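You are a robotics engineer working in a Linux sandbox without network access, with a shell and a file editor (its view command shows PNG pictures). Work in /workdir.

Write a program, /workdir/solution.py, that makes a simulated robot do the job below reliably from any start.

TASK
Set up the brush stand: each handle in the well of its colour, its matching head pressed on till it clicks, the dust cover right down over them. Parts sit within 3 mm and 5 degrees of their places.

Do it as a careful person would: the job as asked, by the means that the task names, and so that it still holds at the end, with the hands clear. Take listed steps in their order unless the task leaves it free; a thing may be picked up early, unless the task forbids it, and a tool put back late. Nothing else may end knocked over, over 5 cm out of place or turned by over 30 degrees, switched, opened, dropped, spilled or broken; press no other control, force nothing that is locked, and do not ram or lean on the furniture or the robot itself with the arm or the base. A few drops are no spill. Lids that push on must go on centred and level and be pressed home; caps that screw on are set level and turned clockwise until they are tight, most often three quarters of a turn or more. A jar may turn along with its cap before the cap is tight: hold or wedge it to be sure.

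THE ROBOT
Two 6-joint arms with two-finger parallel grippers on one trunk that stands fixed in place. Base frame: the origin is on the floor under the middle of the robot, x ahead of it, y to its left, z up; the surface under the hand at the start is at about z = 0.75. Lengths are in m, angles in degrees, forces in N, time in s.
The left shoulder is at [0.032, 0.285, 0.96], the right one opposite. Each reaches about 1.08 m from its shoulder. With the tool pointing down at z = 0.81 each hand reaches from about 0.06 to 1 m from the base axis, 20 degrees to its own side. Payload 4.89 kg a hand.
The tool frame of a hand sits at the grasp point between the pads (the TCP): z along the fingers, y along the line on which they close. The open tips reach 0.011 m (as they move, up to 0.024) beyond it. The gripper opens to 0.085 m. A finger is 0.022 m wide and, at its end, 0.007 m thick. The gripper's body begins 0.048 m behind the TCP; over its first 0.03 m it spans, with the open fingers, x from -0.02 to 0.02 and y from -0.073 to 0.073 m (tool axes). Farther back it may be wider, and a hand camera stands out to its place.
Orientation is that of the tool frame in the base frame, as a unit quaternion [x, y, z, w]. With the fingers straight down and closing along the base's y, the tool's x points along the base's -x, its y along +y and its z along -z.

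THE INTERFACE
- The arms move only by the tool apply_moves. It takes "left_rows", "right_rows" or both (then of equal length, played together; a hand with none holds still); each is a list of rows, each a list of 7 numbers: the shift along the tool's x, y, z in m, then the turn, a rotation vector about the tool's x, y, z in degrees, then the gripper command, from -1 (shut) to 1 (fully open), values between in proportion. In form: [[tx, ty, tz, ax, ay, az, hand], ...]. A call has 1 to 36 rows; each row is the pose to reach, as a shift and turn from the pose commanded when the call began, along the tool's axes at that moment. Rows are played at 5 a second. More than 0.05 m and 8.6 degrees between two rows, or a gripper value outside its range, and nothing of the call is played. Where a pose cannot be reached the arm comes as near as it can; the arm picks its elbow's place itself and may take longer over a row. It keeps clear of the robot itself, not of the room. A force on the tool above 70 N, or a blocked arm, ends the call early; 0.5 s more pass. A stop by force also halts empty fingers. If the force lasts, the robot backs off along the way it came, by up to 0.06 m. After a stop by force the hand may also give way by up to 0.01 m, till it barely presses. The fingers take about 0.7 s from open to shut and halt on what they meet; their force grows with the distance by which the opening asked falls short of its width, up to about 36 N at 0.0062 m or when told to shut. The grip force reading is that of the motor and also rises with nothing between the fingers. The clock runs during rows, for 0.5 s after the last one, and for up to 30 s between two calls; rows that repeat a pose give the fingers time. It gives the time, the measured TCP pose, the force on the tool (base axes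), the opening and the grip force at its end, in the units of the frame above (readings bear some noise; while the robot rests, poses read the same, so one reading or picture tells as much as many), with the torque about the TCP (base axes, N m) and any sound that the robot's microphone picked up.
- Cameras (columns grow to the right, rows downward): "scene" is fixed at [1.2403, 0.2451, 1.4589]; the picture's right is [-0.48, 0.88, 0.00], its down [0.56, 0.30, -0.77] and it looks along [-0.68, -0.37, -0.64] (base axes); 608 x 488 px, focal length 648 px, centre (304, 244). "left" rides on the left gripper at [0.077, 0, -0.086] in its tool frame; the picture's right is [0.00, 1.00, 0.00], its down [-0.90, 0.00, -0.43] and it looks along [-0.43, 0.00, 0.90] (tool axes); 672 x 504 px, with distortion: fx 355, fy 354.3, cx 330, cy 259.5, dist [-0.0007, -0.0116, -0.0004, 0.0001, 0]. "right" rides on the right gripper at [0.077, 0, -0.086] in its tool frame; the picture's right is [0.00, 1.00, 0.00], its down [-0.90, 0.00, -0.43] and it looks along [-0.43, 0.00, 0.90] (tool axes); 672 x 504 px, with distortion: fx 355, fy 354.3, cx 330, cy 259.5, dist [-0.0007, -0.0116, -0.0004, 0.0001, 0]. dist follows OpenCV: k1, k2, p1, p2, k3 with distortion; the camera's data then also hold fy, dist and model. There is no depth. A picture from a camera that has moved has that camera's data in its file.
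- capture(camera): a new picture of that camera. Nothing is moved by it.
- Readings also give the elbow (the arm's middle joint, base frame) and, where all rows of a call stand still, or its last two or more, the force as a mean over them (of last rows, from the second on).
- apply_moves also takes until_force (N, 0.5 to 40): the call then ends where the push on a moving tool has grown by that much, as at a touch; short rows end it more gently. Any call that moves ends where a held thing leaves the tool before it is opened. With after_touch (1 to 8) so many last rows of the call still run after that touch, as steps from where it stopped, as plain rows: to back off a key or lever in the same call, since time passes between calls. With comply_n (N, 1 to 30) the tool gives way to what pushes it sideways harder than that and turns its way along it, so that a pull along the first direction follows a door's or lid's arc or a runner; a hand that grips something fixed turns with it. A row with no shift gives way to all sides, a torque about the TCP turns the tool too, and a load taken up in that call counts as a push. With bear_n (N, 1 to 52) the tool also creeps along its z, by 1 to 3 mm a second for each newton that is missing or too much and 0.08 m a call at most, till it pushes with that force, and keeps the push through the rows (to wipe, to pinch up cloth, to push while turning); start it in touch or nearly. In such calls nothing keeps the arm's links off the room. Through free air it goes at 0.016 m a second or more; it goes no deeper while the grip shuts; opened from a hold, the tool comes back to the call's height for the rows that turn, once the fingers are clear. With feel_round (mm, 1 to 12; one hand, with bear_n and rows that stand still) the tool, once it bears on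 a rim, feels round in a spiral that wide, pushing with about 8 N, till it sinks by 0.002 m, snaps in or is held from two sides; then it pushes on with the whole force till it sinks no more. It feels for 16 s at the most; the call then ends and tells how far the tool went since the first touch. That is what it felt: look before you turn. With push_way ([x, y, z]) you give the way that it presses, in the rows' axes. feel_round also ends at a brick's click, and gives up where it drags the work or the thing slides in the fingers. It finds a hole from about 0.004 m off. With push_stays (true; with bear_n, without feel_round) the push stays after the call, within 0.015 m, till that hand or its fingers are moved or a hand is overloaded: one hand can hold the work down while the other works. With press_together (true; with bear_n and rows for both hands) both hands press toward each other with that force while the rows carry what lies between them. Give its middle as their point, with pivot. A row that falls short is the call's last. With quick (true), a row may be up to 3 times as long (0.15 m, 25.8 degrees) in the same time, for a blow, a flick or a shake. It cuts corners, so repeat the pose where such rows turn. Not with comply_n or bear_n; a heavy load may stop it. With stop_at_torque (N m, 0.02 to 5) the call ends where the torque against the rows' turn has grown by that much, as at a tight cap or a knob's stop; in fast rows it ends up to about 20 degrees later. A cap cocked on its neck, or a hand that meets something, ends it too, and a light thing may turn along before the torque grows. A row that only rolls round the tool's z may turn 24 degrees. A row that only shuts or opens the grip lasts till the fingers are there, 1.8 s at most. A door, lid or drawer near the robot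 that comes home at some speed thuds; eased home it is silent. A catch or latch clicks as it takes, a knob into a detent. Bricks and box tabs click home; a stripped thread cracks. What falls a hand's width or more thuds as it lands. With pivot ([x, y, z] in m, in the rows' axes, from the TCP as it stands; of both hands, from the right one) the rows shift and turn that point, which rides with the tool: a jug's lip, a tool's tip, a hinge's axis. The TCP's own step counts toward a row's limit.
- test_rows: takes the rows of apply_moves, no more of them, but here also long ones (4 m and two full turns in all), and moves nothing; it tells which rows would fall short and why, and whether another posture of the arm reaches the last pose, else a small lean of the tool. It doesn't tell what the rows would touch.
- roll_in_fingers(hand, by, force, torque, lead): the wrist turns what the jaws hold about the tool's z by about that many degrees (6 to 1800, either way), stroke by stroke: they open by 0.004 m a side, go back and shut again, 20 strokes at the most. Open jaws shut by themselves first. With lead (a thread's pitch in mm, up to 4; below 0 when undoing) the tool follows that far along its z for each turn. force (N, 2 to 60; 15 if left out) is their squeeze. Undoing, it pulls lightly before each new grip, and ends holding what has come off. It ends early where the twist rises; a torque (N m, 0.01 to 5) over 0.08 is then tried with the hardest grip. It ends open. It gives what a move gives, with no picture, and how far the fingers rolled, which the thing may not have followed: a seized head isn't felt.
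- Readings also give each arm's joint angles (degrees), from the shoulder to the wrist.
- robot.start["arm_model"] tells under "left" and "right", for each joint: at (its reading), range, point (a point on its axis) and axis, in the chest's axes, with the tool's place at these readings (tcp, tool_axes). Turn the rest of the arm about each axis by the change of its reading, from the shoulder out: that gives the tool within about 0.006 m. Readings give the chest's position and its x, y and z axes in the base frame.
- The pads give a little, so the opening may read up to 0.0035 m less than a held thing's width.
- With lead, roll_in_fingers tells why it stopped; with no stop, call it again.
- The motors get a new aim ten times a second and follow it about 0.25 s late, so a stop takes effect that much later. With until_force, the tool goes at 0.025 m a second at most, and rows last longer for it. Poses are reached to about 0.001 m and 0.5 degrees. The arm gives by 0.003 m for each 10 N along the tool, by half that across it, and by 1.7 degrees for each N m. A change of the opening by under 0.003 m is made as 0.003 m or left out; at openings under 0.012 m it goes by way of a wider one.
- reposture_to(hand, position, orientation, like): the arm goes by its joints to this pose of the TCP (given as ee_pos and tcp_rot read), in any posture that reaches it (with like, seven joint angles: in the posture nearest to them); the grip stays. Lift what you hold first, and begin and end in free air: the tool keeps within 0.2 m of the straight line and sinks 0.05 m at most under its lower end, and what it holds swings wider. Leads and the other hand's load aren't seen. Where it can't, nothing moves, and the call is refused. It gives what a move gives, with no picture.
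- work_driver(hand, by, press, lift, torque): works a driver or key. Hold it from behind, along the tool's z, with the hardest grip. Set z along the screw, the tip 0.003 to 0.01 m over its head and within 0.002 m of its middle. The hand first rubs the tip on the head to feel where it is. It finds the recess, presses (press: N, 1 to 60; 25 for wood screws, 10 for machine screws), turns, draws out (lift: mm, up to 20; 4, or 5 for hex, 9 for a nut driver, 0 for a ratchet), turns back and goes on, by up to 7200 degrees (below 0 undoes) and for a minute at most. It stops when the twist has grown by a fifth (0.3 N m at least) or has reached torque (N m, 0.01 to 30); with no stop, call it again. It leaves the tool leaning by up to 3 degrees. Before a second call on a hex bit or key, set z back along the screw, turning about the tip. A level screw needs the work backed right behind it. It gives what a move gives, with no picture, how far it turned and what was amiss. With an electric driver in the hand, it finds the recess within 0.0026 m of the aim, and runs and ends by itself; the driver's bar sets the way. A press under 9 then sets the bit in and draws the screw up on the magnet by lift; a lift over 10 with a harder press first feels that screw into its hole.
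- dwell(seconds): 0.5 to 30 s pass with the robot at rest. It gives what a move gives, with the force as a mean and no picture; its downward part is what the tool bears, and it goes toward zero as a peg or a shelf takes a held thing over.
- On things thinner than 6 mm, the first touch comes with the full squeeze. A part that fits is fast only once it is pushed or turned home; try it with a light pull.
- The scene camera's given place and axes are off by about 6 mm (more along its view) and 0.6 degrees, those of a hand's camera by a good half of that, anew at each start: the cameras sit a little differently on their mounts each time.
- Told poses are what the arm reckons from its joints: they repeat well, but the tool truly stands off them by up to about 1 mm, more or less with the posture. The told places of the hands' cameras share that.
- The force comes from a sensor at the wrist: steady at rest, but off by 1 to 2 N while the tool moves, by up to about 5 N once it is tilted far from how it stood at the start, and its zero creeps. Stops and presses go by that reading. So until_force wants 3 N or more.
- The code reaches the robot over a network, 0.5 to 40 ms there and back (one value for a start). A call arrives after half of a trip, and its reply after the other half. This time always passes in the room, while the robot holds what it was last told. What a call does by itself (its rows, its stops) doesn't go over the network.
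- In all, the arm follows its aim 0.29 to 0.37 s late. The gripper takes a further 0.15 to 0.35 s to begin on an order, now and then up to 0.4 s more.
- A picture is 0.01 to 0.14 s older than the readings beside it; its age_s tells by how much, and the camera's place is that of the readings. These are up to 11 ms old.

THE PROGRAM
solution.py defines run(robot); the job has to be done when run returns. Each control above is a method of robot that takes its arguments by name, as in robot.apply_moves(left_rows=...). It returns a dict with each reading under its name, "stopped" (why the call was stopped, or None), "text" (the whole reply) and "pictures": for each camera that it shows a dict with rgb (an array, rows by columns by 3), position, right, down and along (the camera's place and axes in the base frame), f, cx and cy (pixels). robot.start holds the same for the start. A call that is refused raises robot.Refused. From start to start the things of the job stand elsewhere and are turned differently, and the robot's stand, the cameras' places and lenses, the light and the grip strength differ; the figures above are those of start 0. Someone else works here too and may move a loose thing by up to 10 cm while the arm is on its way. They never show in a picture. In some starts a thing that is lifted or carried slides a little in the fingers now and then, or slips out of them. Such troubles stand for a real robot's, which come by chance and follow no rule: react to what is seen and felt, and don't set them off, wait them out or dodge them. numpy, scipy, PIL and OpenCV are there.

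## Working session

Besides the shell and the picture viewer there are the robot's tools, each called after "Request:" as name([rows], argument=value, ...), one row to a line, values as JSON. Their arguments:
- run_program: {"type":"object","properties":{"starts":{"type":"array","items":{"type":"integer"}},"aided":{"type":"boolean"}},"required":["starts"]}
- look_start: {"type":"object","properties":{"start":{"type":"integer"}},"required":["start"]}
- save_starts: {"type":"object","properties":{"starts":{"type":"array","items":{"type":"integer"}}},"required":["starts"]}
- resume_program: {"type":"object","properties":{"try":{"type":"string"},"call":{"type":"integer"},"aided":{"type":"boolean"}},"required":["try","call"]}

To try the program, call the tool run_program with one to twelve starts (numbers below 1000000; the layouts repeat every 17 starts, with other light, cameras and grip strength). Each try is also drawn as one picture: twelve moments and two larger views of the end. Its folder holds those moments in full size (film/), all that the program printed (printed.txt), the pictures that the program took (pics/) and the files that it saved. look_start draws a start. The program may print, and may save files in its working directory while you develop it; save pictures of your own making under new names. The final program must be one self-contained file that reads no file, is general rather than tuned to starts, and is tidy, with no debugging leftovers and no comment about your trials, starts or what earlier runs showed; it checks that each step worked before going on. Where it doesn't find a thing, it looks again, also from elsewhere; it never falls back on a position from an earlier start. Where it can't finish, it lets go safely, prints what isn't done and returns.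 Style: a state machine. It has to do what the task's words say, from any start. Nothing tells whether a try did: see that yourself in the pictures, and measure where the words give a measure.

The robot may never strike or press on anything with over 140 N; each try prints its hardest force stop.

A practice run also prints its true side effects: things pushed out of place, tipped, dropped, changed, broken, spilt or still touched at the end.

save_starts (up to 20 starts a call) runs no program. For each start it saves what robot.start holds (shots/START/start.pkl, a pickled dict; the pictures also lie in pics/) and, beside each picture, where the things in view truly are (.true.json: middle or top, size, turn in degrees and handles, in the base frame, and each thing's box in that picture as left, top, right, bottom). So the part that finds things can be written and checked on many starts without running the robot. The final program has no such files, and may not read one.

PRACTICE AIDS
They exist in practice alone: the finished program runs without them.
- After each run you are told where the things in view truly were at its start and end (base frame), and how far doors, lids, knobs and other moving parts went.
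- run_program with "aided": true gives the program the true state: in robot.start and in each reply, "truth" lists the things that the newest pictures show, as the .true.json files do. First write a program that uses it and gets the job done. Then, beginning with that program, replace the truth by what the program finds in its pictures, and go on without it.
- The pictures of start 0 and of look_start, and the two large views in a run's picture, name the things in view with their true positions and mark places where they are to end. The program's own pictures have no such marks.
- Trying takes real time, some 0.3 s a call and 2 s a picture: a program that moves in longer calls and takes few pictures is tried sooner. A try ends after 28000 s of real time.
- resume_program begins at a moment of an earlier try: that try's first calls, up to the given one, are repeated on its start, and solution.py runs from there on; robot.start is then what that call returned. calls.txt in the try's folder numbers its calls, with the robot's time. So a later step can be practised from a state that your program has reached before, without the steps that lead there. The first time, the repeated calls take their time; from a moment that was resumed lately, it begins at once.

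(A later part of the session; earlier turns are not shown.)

Request:
run_program(starts=[1040,1041,1042,1043,1044,1045,1046,1047], aided=true)

```text
start 1040: the program ran to its end; ended at 1230 s after 652 calls; force stops 0; side effects: none; picture: runs/026_start1040/film.png
truly, at the start (base frame, m): brush stand middle [0.892, -0.142, 0.771], turned 98.0 degrees; brush handle middle [0.74, 0.181, 0.801], turned 86.0 degrees; brush handle middle [0.748, 0.307, 0.801], turned 86.0 degrees; brush handle middle [0.737, 0.139, 0.801], turned 86.0 degrees; brush handle middle [0.743, 0.223, 0.801], turned 86.0 degrees; brush handle middle [0.746, 0.265, 0.801], turned 86.0 degrees; dust cover middle [0.833, 0.217, 0.843], turned 86.0 degrees; powder brush head middle [0.769, -0.231, 0.788], turned 101.0 degrees; blusher brush head middle [0.793, -0.355, 0.785], turned 101.0 degrees; contour brush head middle [0.777, -0.272, 0.782], turned 101.0 degrees; blending brush head middle [0.761, -0.19, 0.781], turned 101.0 degrees; shader brush head middle [0.84, -0.337, 0.757], turned 129.0 degrees; brush head board middle [0.777, -0.272, 0.758], turned -79.0 degrees; eyebrow pencil cap middle [0.855, -0.573, 0.755], turned 54.0 degrees; pencil drawer middle [0.75, -0.559, 0.691], slid to 0.068 (shut 0.0, open 0.19); handle board middle [0.793, 0.22, 0.765], turned -94.0 degrees
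truly, at the end (base frame, m): brush stand middle [0.892, -0.142, 0.771], turned 98.0 degrees; brush handle middle [0.902, -0.217, 0.805], turned -172.0 degrees; brush handle middle [0.897, -0.18, 0.805], turned 84.0 degrees; brush handle middle [0.892, -0.142, 0.805], turned 88.0 degrees; brush handle middle [0.886, -0.105, 0.805], turned 149.0 degrees; brush handle middle [0.882, -0.067, 0.805], turned 94.0 degrees; dust cover middle [0.833, 0.217, 0.843], turned 86.0 degrees; powder brush head middle [0.902, -0.217, 0.87], turned -60.0 degrees; blusher brush head middle [0.969, -0.131, 0.76], turned 159.0 degrees; contour brush head middle [0.892, -0.142, 0.864], turned -13.0 degrees; blending brush head middle [0.886, -0.105, 0.864], turned 59.0 degrees; shader brush head middle [0.856, -0.129, 0.769], turned -172.0 degrees; brush head board middle [0.777, -0.272, 0.758], turned -79.0 degrees; brush pot middle [1.022, -0.177, 0.798], turned -89.0 degrees; swatch tile middle [1.045, 0.02, 0.757], turned -86.0 degrees; vanity tray middle [1.045, 0.02, 0.761], turned -90.0 degrees
truly, parts that move: pencil drawer slides from 0 (shut) to 190 (open) mm: 68 at the start, 68 to 68 on the way, 68 at the end; top desk drawer slides from 0 (shut) to 343 (open) mm: 0 at the start, 0 to 0 on the way, 0 at the end

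start 1041: the program ran to its end; ended at 1106 s after 569 calls; force stops 0; side effects: none; picture: runs/026_start1041/film.png
truly, at the start (base frame, m): brush stand middle [0.752, 0.07, 0.771], turned -86.0 degrees; brush handle middle [0.639, 0.321, 0.801], turned 99.0 degrees; brush handle middle [0.618, 0.445, 0.801], turned 99.0 degrees; brush handle middle [0.645, 0.279, 0.801], turned 99.0 degrees; brush handle middle [0.632, 0.362, 0.801], turned 99.0 degrees; brush handle middle [0.625, 0.403, 0.801], turned 99.0 degrees; dust cover middle [0.721, 0.376, 0.843], turned 99.0 degrees; powder brush head middle [0.635, -0.161, 0.788], turned 102.0 degrees; blusher brush head middle [0.661, -0.285, 0.785], turned 102.0 degrees; contour brush head middle [0.644, -0.202, 0.782], turned 102.0 degrees; blending brush head middle [0.664, -0.047, 0.757], turned 117.0 degrees; shader brush head middle [0.652, -0.244, 0.778], turned 102.0 degrees; handle board middle [0.681, 0.37, 0.765], turned -81.0 degrees; sponge middle [0.85, 0.58, 0.766]; brush head board middle [0.644, -0.202, 0.758], turned -78.0 degrees; microfibre cloth middle [0.917, 0.393, 0.753], its own corners [[0.801, 0.502, 0.753], [0.807, 0.284, 0.754], [1.027, 0.289, 0.753], [1.021, 0.506, 0.754]], 100% lying open
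truly, at the end (base frame, m): brush stand middle [0.752, 0.07, 0.771], turned -86.0 degrees; brush handle middle [0.746, 0.146, 0.805], turned -8.0 degrees; brush handle middle [0.749, 0.108, 0.805], turned 148.0 degrees; brush handle middle [0.752, 0.071, 0.805], turned -101.0 degrees; brush handle middle [0.754, 0.032, 0.805], turned 113.0 degrees; brush handle middle [0.757, -0.006, 0.805], turned -151.0 degrees; dust cover middle [0.721, 0.376, 0.843], turned 99.0 degrees; powder brush head middle [0.746, 0.146, 0.87], turned 161.0 degrees; blusher brush head middle [0.749, 0.108, 0.867], turned -10.0 degrees; contour brush head middle [0.753, 0.071, 0.865], turned 130.0 degrees; blending brush head middle [0.754, 0.032, 0.864], turned 68.0 degrees; shader brush head middle [0.757, -0.006, 0.861], turned 102.0 degrees; swatch tile middle [0.895, 0.12, 0.757], turned -86.0 degrees; vanity tray middle [0.895, 0.12, 0.761], turned -90.0 degrees; handle board middle [0.681, 0.37, 0.765], turned -81.0 degrees; brush pot middle [0.865, -0.075, 0.798], turned -90.0 degrees
truly, parts that move: pencil drawer slides from 0 (shut) to 190 (open) mm: 68 at the start, 68 to 68 on the way, 68 at the end; top desk drawer slides from 0 (shut) to 343 (open) mm: 0 at the start, 0 to 0 on the way, 0 at the end

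start 1042: the program ran to its end; ended at 1022 s after 527 calls; force stops 0; side effects: bs pink head on the floor; bs purple head on the floor; picture: runs/026_start1042/film.png
truly, at the start (base frame, m): brush stand middle [0.801, -0.122, 0.771], turned -84.0 degrees; brush handle middle [0.719, 0.111, 0.801], turned 87.0 degrees; brush handle middle [0.727, 0.237, 0.801], turned 87.0 degrees; brush handle middle [0.717, 0.069, 0.801], turned 87.0 degrees; brush handle middle [0.722, 0.153, 0.801], turned 87.0 degrees; brush handle middle [0.724, 0.195, 0.801], turned 87.0 degrees; dust cover middle [0.812, 0.147, 0.843], turned 87.0 degrees; powder brush head middle [0.727, -0.348, 0.788], turned 85.0 degrees; blusher brush head middle [0.715, -0.474, 0.785], turned 85.0 degrees; contour brush head middle [0.723, -0.39, 0.782], turned 85.0 degrees; blending brush head middle [0.731, -0.306, 0.781], turned 85.0 degrees; shader brush head middle [0.719, -0.432, 0.778], turned 85.0 degrees; brush head board middle [0.723, -0.39, 0.758], turned -95.0 degrees; handle board middle [0.772, 0.15, 0.765], turned -93.0 degrees; eyebrow pencil cap middle [0.805, -0.673, 0.755], turned 54.0 degrees
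truly, at the end (base frame, m): brush stand middle [0.801, -0.122, 0.771], turned -85.0 degrees; brush handle middle [0.795, -0.047, 0.805], turned -49.0 degrees; brush handle middle [0.775, 0.163, 0.764], turned -1.0 degrees; brush handle middle [0.802, -0.122, 0.805], turned -70.0 degrees; brush handle middle [0.805, -0.16, 0.805], turned 114.0 degrees; brush handle middle [0.809, -0.198, 0.805], turned -145.0 degrees; dust cover middle [0.812, 0.147, 0.843], turned 87.0 degrees; powder brush head middle [0.711, 0.604, 0.012], turned 91.0 degrees; blusher brush head middle [0.713, -0.474, 0.785], turned 85.0 degrees; contour brush head middle [0.233, -0.328, 0.009], turned 25.0 degrees; blending brush head middle [0.805, -0.16, 0.863], turned 129.0 degrees; shader brush head middle [0.809, -0.198, 0.86], turned -66.0 degrees; handle board middle [0.772, 0.15, 0.765], turned -93.0 degrees; swatch tile middle [0.995, -0.08, 0.757], turned -86.0 degrees; vanity tray middle [0.995, -0.08, 0.761], turned -90.0 degrees; brush pot middle [0.965, -0.275, 0.798], turned -90.0 degrees
truly, parts that move: top desk drawer slides from 0 (shut) to 343 (open) mm: 0 at the start, 0 to 0 on the way, 0 at the end; pencil drawer slides from 0 (shut) to 190 (open) mm: 68 at the start, 68 to 68 on the way, 68 at the end

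start 1043: the program ran to its end; ended at 1633 s after 950 calls; force stops 0; side effects: bs purple handle on the floor; picture: runs/026_start1043/film.png
truly, at the start (base frame, m): brush stand middle [0.89, 0.022, 0.771], turned -88.0 degrees; brush handle middle [0.79, 0.222, 0.801], turned 91.0 degrees; brush handle middle [0.789, 0.348, 0.801], turned 91.0 degrees; brush handle middle [0.791, 0.18, 0.801], turned 91.0 degrees; brush handle middle [0.79, 0.264, 0.801], turned 91.0 degrees; brush handle middle [0.789, 0.306, 0.801], turned 91.0 degrees; dust cover middle [0.88, 0.265, 0.843], turned 91.0 degrees; powder brush head middle [0.796, -0.188, 0.788], turned 91.0 degrees; blusher brush head middle [0.798, -0.314, 0.785], turned 91.0 degrees; contour brush head middle [0.796, -0.23, 0.782], turned 91.0 degrees; blending brush head middle [0.749, -0.147, 0.757], turned -173.0 degrees; shader brush head middle [0.779, -0.267, 0.765], turned -87.0 degrees; brush head board middle [0.796, -0.23, 0.758], turned -89.0 degrees; handle board middle [0.84, 0.264, 0.765], turned -89.0 degrees
truly, at the end (base frame, m): brush stand middle [0.89, 0.022, 0.771], turned -88.0 degrees; brush handle middle [0.888, 0.098, 0.805], turned -26.0 degrees; brush handle middle [0.889, 0.06, 0.805], turned 103.0 degrees; brush handle middle [0.817, 0.205, 0.764], turned 177.0 degrees; brush handle middle [0.894, -0.054, 0.805], turned -144.0 degrees; dust cover middle [0.88, 0.265, 0.843], turned 91.0 degrees; powder brush head middle [0.944, 0.172, 0.762], turned 6.0 degrees; blusher brush head middle [0.889, 0.06, 0.867], turned 16.0 degrees; contour brush head middle [0.796, -0.23, 0.782], turned 91.0 degrees; blending brush head middle [0.749, -0.147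, 0.757], turned -173.0 degrees; shader brush head middle [0.813, -0.227, 0.766], turned -142.0 degrees; handle board middle [0.84, 0.264, 0.765], turned -89.0 degrees; swatch tile middle [1.045, 0.07, 0.757], turned -86.0 degrees; vanity tray middle [1.045, 0.07, 0.761], turned -90.0 degrees; brush pot middle [1.015, -0.125, 0.798], turned -90.0 degrees; brush head board middle [0.796, -0.23, 0.758], turned -89.0 degrees
truly, parts that move: spray bottle trigger turns from 0 (shut) to 20 (open) degrees: -0 at the start, -0 to -0 on the way, -0 at the end; pencil drawer slides from 0 (shut) to 190 (open) mm: 68 at the start, 68 to 68 on the way, 68 at the end; top desk drawer slides from 0 (shut) to 343 (open) mm: 0 at the start, 0 to 0 on the way, 0 at the end

start 1044: the program ran to its end; ended at 1215 s after 635 calls; force stops 0; side effects: bs pink head on the floor; bs blue handle on the floor; picture: runs/026_start1044/film.png
truly, at the start (base frame, m): brush stand middle [0.827, -0.209, 0.771], turned -91.0 degrees; brush handle middle [0.705, 0.058, 0.801], turned 91.0 degrees; brush handle middle [0.702, 0.184, 0.801], turned 91.0 degrees; brush handle middle [0.706, 0.016, 0.801], turned 91.0 degrees; brush handle middle [0.704, 0.1, 0.801], turned 91.0 degrees; brush handle middle [0.703, 0.142, 0.801], turned 91.0 degrees; dust cover middle [0.794, 0.102, 0.843], turned 91.0 degrees; powder brush head middle [0.743, -0.323, 0.788], turned 90.0 degrees; blusher brush head middle [0.782, -0.455, 0.766], turned -48.0 degrees; contour brush head middle [0.743, -0.365, 0.782], turned 90.0 degrees; blending brush head middle [0.743, -0.281, 0.781], turned 90.0 degrees; shader brush head middle [0.706, -0.392, 0.757], turned -150.0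 degrees; brush head board middle [0.743, -0.365, 0.758], turned -90.0 degrees; handle board middle [0.754, 0.101, 0.765], turned -89.0 degrees
truly, at the end (base frame, m): brush stand middle [0.827, -0.209, 0.771], turned -91.0 degrees; brush handle middle [0.828, -0.134, 0.805], turned 92.0 degrees; brush handle middle [0.828, -0.171, 0.805], turned 166.0 degrees; brush handle middle [0.828, -0.209, 0.805], turned -53.0 degrees; brush handle middle [0.826, -0.247, 0.805], turned -58.0 degrees; brush handle middle [0.398, 0.064, 0.007], turned -45.0 degrees; dust cover middle [0.794, 0.102, 0.843], turned 91.0 degrees; powder brush head middle [0.383, -0.453, 0.012], turned -45.0 degrees; blusher brush head middle [0.828, -0.171, 0.867], turned 163.0 degrees; contour brush head middle [0.145, -0.109, 0.055], turned -139.0 degrees; blending brush head middle [0.826, -0.247, 0.863], turned -161.0 degrees; shader brush head middle [0.706, -0.392, 0.757], turned -149.0 degrees; swatch tile middle [0.995, -0.08, 0.757], turned -86.0 degrees; brush pot middle [0.966, -0.276, 0.798], turned -90.0 degrees; vanity tray middle [0.995, -0.08, 0.761], turned -90.0 degrees; handle board middle [0.754, 0.101, 0.765], turned -89.0 degrees
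truly, parts that move: spray bottle trigger turns from 0 (shut) to 20 (open) degrees: -0 at the start, -0 to -0 on the way, -0 at the end; pencil drawer slides from 0 (shut) to 190 (open) mm: 68 at the start, 68 to 68 on the way, 68 at the end; top desk drawer slides from 0 (shut) to 343 (open) mm: 0 at the start, 0 to 0 on the way, 0 at the end

start 1045: the program ran to its end; ended at 1534 s after 818 calls; force stops 0; side effects: none; picture: runs/026_start1045/film.png
truly, at the start (base frame, m): brush stand middle [0.76, -0.023, 0.771], turned -85.0 degrees; brush handle middle [0.671, 0.202, 0.801], turned 98.0 degrees; brush handle middle [0.653, 0.327, 0.801], turned 98.0 degrees; brush handle middle [0.677, 0.161, 0.801], turned 98.0 degrees; brush handle middle [0.665, 0.244, 0.801], turned 98.0 degrees; brush handle middle [0.659, 0.285, 0.801], turned 98.0 degrees; dust cover middle [0.754, 0.257, 0.843], turned 98.0 degrees; powder brush head middle [0.666, -0.242, 0.788], turned 91.0 degrees; blusher brush head middle [0.713, -0.368, 0.767], turned 11.0 degrees; contour brush head middle [0.667, -0.284, 0.782], turned 91.0 degrees; blending brush head middle [0.665, -0.2, 0.781], turned 91.0 degrees; shader brush head middle [0.668, -0.326, 0.778], turned 91.0 degrees; handle board middle [0.715, 0.251, 0.765], turned -82.0 degrees; brush head board middle [0.667, -0.284, 0.758], turned -89.0 degrees; microfibre cloth middle [0.967, 0.293, 0.753], its own corners [[0.851, 0.401, 0.753], [0.857, 0.184, 0.754], [1.077, 0.189, 0.753], [1.071, 0.406, 0.754]], 100% lying open; sponge middle [0.9, 0.48, 0.766]
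truly, at the end (base frame, m): brush stand middle [0.76, -0.023, 0.771], turned -85.0 degrees; brush handle middle [0.785, 0.124, 0.756], turned 95.0 degrees; brush handle middle [0.698, 0.207, 0.808], turned 101.0 degrees; brush handle middle [0.76, -0.023, 0.805], turned 153.0 degrees; brush handle middle [0.764, -0.061, 0.805], turned -48.0 degrees; brush handle middle [0.767, -0.098, 0.805], turned 95.0 degrees; dust cover middle [0.754, 0.257, 0.843], turned 98.0 degrees; powder brush head middle [0.666, -0.242, 0.788], turned 91.0 degrees; blusher brush head middle [0.713, -0.368, 0.767], turned 11.0 degrees; contour brush head middle [0.76, -0.023, 0.864], turned 120.0 degrees; blending brush head middle [0.764, -0.061, 0.863], turned -5.0 degrees; shader brush head middle [0.767, -0.098, 0.86], turned -63.0 degrees; swatch tile middle [0.945, 0.02, 0.757], turned -86.0 degrees; vanity tray middle [0.945, 0.02, 0.761], turned -90.0 degrees; handle board middle [0.715, 0.251, 0.765], turned -82.0 degrees; brush pot middle [0.915, -0.175, 0.798], turned -90.0 degrees
truly, parts that move: pencil drawer slides from 0 (shut) to 190 (open) mm: 68 at the start, 68 to 68 on the way, 68 at the end; spray bottle trigger turns from 0 (shut) to 20 (open) degrees: -0 at the start, -0 to -0 on the way, -0 at the end; top desk drawer slides from 0 (shut) to 343 (open) mm: 0 at the start, 0 to 0 on the way, 0 at the end

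start 1046: the program ran to its end; ended at 1045 s after 559 calls; force stops 0; side effects: none; picture: runs/026_start1046/film.png
truly, at the start (base frame, m): brush stand middle [0.867, -0.075, 0.771], turned 86.0 degrees; brush handle middle [0.785, 0.138, 0.801], turned 101.0 degrees; brush handle middle [0.761, 0.261, 0.801], turned 101.0 degrees; brush handle middle [0.793, 0.097, 0.801], turned 101.0 degrees; brush handle middle [0.777, 0.179, 0.801], turned 101.0 degrees; brush handle middle [0.769, 0.22, 0.801], turned 101.0 degrees; dust cover middle [0.865, 0.196, 0.843], turned 101.0 degrees; powder brush head middle [0.808, -0.276, 0.788], turned 83.0 degrees; blusher brush head middle [0.698, -0.446, 0.76], turned 21.0 degrees; contour brush head middle [0.803, -0.318, 0.782], turned 83.0 degrees; blending brush head middle [0.813, -0.235, 0.781], turned 83.0 degrees; shader brush head middle [0.798, -0.36, 0.778], turned 83.0 degrees; handle board middle [0.826, 0.188, 0.765], turned -79.0 degrees
truly, at the end (base frame, m): brush stand middle [0.867, -0.075, 0.771], turned 86.0 degrees; brush handle middle [0.861, -0.151, 0.805], turned 171.0 degrees; brush handle middle [0.864, -0.113, 0.805], turned 160.0 degrees; brush handle middle [0.867, -0.075, 0.805], turned -111.0 degrees; brush handle middle [0.869, -0.037, 0.805], turned 118.0 degrees; brush handle middle [0.91, 0.069, 0.757], turned -91.0 degrees; dust cover middle [0.865, 0.196, 0.843], turned 101.0 degrees; powder brush head middle [0.862, -0.151, 0.87], turned -15.0 degrees; blusher brush head middle [0.864, -0.113, 0.868], turned -164.0 degrees; contour brush head middle [0.867, -0.075, 0.865], turned 18.0 degrees; blending brush head middle [0.869, -0.037, 0.864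], turned -161.0 degrees; shader brush head middle [0.798, -0.36, 0.778], turned 83.0 degrees; handle board middle [0.826, 0.188, 0.765], turned -79.0 degrees; swatch tile middle [1.045, -0.03, 0.757], turned -86.0 degrees; vanity tray middle [1.045, -0.03, 0.761], turned -90.0 degrees; brush pot middle [1.015, -0.225, 0.798], turned -90.0 degrees
truly, parts that move: spray bottle trigger turns from 0 (shut) to 20 (open) degrees: -0 at the start, -0 to -0 on the way, -0 at the end; top desk drawer slides from 0 (shut) to 343 (open) mm: 0 at the start, 0 to 0 on the way, 0 at the end; pencil drawer slides from 0 (shut) to 190 (open) mm: 68 at the start, 68 to 68 on the way, 68 at the end

start 1047: the program ran to its end; ended at 1502 s after 803 calls; force stops 0; side effects: none; picture: runs/026_start1047/film.png
truly, at the start (base frame, m): brush stand middle [0.732, -0.059, 0.771], turned -43.0 degrees; brush handle middle [0.679, 0.157, 0.801], turned 95.0 degrees; brush handle middle [0.669, 0.283, 0.801], turned 95.0 degrees; brush handle middle [0.683, 0.115, 0.801], turned 95.0 degrees; brush handle middle [0.676, 0.199, 0.801], turned 95.0 degrees; brush handle middle [0.672, 0.241, 0.801], turned 95.0 degrees; dust cover middle [0.766, 0.206, 0.843], turned 95.0 degrees; powder brush head middle [0.705, -0.295, 0.788], turned 78.0 degrees; blusher brush head middle [0.679, -0.418, 0.785], turned 78.0 degrees; contour brush head middle [0.696, -0.336, 0.782], turned 78.0 degrees; blending brush head middle [0.714, -0.253, 0.781], turned 78.0 degrees; shader brush head middle [0.688, -0.377, 0.778], turned 78.0 degrees; brush head board middle [0.696, -0.336, 0.758], turned -102.0 degrees; handle board middle [0.726, 0.203, 0.765], turned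 -85.0 degrees; brush pot middle [0.915, -0.225, 0.798], turned -90.0 degrees; lipstick cap middle [1.015, -0.215, 0.8], turned -73.0 degrees
truly, at the end (base frame, m): brush stand middle [0.732, -0.059, 0.771], turned -43.0 degrees; brush handle middle [0.677, -0.007, 0.805], turned 128.0 degrees; brush handle middle [0.704, -0.033, 0.805], turned 155.0 degrees; brush handle middle [0.731, -0.06, 0.805], turned 127.0 degrees; brush handle middle [0.759, -0.086, 0.805], turned -66.0 degrees; brush handle middle [0.711, 0.117, 0.807], turned 108.0 degrees; dust cover middle [0.767, 0.206, 0.843], turned 96.0 degrees; powder brush head middle [0.677, -0.007, 0.87], turned 118.0 degrees; blusher brush head middle [0.704, -0.033, 0.867], turned -156.0 degrees; contour brush head middle [0.732, -0.06, 0.864], turned 28.0 degrees; blending brush head middle [0.759, -0.086, 0.863], turned 117.0 degrees; shader brush head middle [0.688, -0.377, 0.778], turned 78.0 degrees; handle board middle [0.726, 0.203, 0.765], turned -85.0 degrees; swatch tile middle [0.945, -0.03, 0.757], turned -86.0 degrees; vanity tray middle [0.945, -0.03, 0.761], turned -90.0 degrees; microfibre cloth middle [0.967, 0.243, 0.753], its own corners [[0.851, 0.351, 0.753], [0.857, 0.134, 0.754], [1.077, 0.139, 0.753], [1.071, 0.356, 0.754]], 100% lying open
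truly, parts that move: spray bottle trigger turns from 0 (shut) to 20 (open) degrees: -0 at the start, -0 to -0 on the way, -0 at the end; pencil drawer slides from 0 (shut) to 190 (open) mm: 68 at the start, 68 to 68 on the way, 68 at the end; top desk drawer slides from 0 (shut) to 343 (open) mm: 0 at the start, 0 to 0 on the way, 0 at the end
```

```bash
cd /workdir; ls dev; wc -l dev/p*.py
```

```text
base.py
brief.py
build.py
collect.py
colours.py
dev_tail.py
drops.py
ed.py
exp1.py
exp2.py
explore1.py
final_019.py.txt
final_021.py.txt
kin_test.py
lib.py
p10_head.py
p20_robot.py
p30_vision.py
p35_stand.py
p40_rods.py
p45_boxes.py
p50_room.py
p60_arm.py
p70_plan.py
p80_job.py
pp.py
t2.py
t_1033.py
t_a.py
t_c.py
t_c2.py
t_c3.py
t_c4.py
t_c5.py
t_c6.py
t_c7.py
t_cal.py
t_carry.py
t_cases.py
t_cover.py
t_drop.py
t_false.py
t_handles.py
t_held.py
t_held2.py
t_knob.py
t_left.py
t_mc.py
t_mch.py
t_ph.py
t_place.py
t_plan.py
t_plan2.py
t_rods.py
t_slip.py
t_stand.py
t_tries.py
t_ways.py
t_y.py
t_y2.py
tools.py
   138 dev/p10_head.py
    96 dev/p20_robot.py
   153 dev/p30_vision.py
   124 dev/p35_stand.py
   254 dev/p40_rods.py
   232 dev/p45_boxes.py
   193 dev/p50_room.py
   236 dev/p60_arm.py
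   261 dev/p70_plan.py
   495 dev/p80_job.py
     9 dev/pp.py
  2191 total
```

```bash
cd /workdir/dev; python3 drops.py 026 2>&1 | head -150
```

```text
start1040 end calls 652 pics 256 t=1230 real 1066 
    teal head SETBACKS @340T<f met something on their way to it>T<the right arm has no free way>T<f met something on their way to it>T<f met something on their way to it>T<f met something on their way to it>T<f met something on their way to it>T<f met s
    blue head SETBACKS @417TR<the right hand has no way to take it>TR<the right hand has no way to take it>TR<the right hand has no way to take it>TR<the right hand has no way to take it>TR<the right hand has no way to take it>TR<the right hand has no w
start1041 end calls 569 pics 209 t=1106 real 990 c
start1042 end calls 527 pics 201 t=1022 real 914 c
    teal handle SETBACKS @199TR<the right hand has no way to take it>TR<the right hand has no way to take it>TR<the right hand has no way to take it>TR<the right hand has no way to take it>TR<the right hand has no way to take it>TR<the right hand has no w
    pink head FLOOR @414
    purple head FLOOR @433
start1043 end calls 950 pics 408 t=1633 real 1363 
    purple handle FLOOR @53
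    yellow handle SETBACKS @97TR<the right hand has no way to take it>TR<the right hand has no way to take it>TR<the right hand has no way to take it>TR<the right hand has no way to take it>TR<the right hand has no way to take it>TR<the right hand has no wa
    blue handle OK @129TLT<it has been moved>TP
    teal handle OK @154<the left arm did not get through: injected: >LTP
    blue head SETBACKS @367<not in sight: blue head><not in sight: blue head><not in sight: blue head><not in sight: blue head>
    pink head SETBACKS @642<not in sight: pink head><not in sight: pink head><not in sight: pink head><not in sight: pink head>
start1044 end calls 635 pics 233 t=1215 real 1153 
    blue handle FLOOR @138
    teal handle OK @157TLTPTLTP
    purple head FLOOR @357
    pink head FLOOR @376
    teal head OK @424TLTP<it has swung round in the fingers>L<the teal handle is not in its place>TP
start1045 end calls 818 pics 320 t=1534 real 1316 
    pink handle SETBACKS @84TRT<f closed to 0.0 mm, which is not it>T<f met something on their way to it>TRTR<the right hand has no way to take it>TRTRTR
    yellow handle OK @115TRTLTLTP
    teal handle SETBACKS @165<not in sight: teal handle><not in sight: teal handle><not in sight: teal handle><not in sight: teal handle>
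start1046 end calls 559 pics 216 t=1045 real 946 c
    yellow handle OK @121<it is not where it was seen>TLTP
    blue handle SETBACKS @146TR<the right hand has no way to take it>TR<the right hand has no way to take it>TR<the right hand has no way to take it>TR<the right hand has no way to take it>TR<the right hand has no way to take it>TR<the right hand has no w
start1047 end calls 803 pics 321 t=1502 real 1308 
    purple handle OK @57<the right arm did not get through: injected:>LTP
    pink handle OK @81<the right arm did not get through: injected:>LTP
    yellow handle OK @124TR<the right hand has no way to take it>TR<the right hand has no way to take it>TR<the right hand has no way to take it>TR<the right hand has no way to take it>TLTP
    blue handle SETBACKS @149<not in sight: blue handle><not in sight: blue handle><not in sight: blue handle><not in sight: blue handle>
    teal handle OK @416TR<the right hand has no way to take it>TR<the right hand has no way to take it>TLTP
[(('handle', 'floor'), 2), (('handle', 'ok'), 32), (('handle', 'setbacks'), 6), (('head', 'floor'), 4), (('head', 'ok'), 24), (('head', 'setbacks'), 4)]
```

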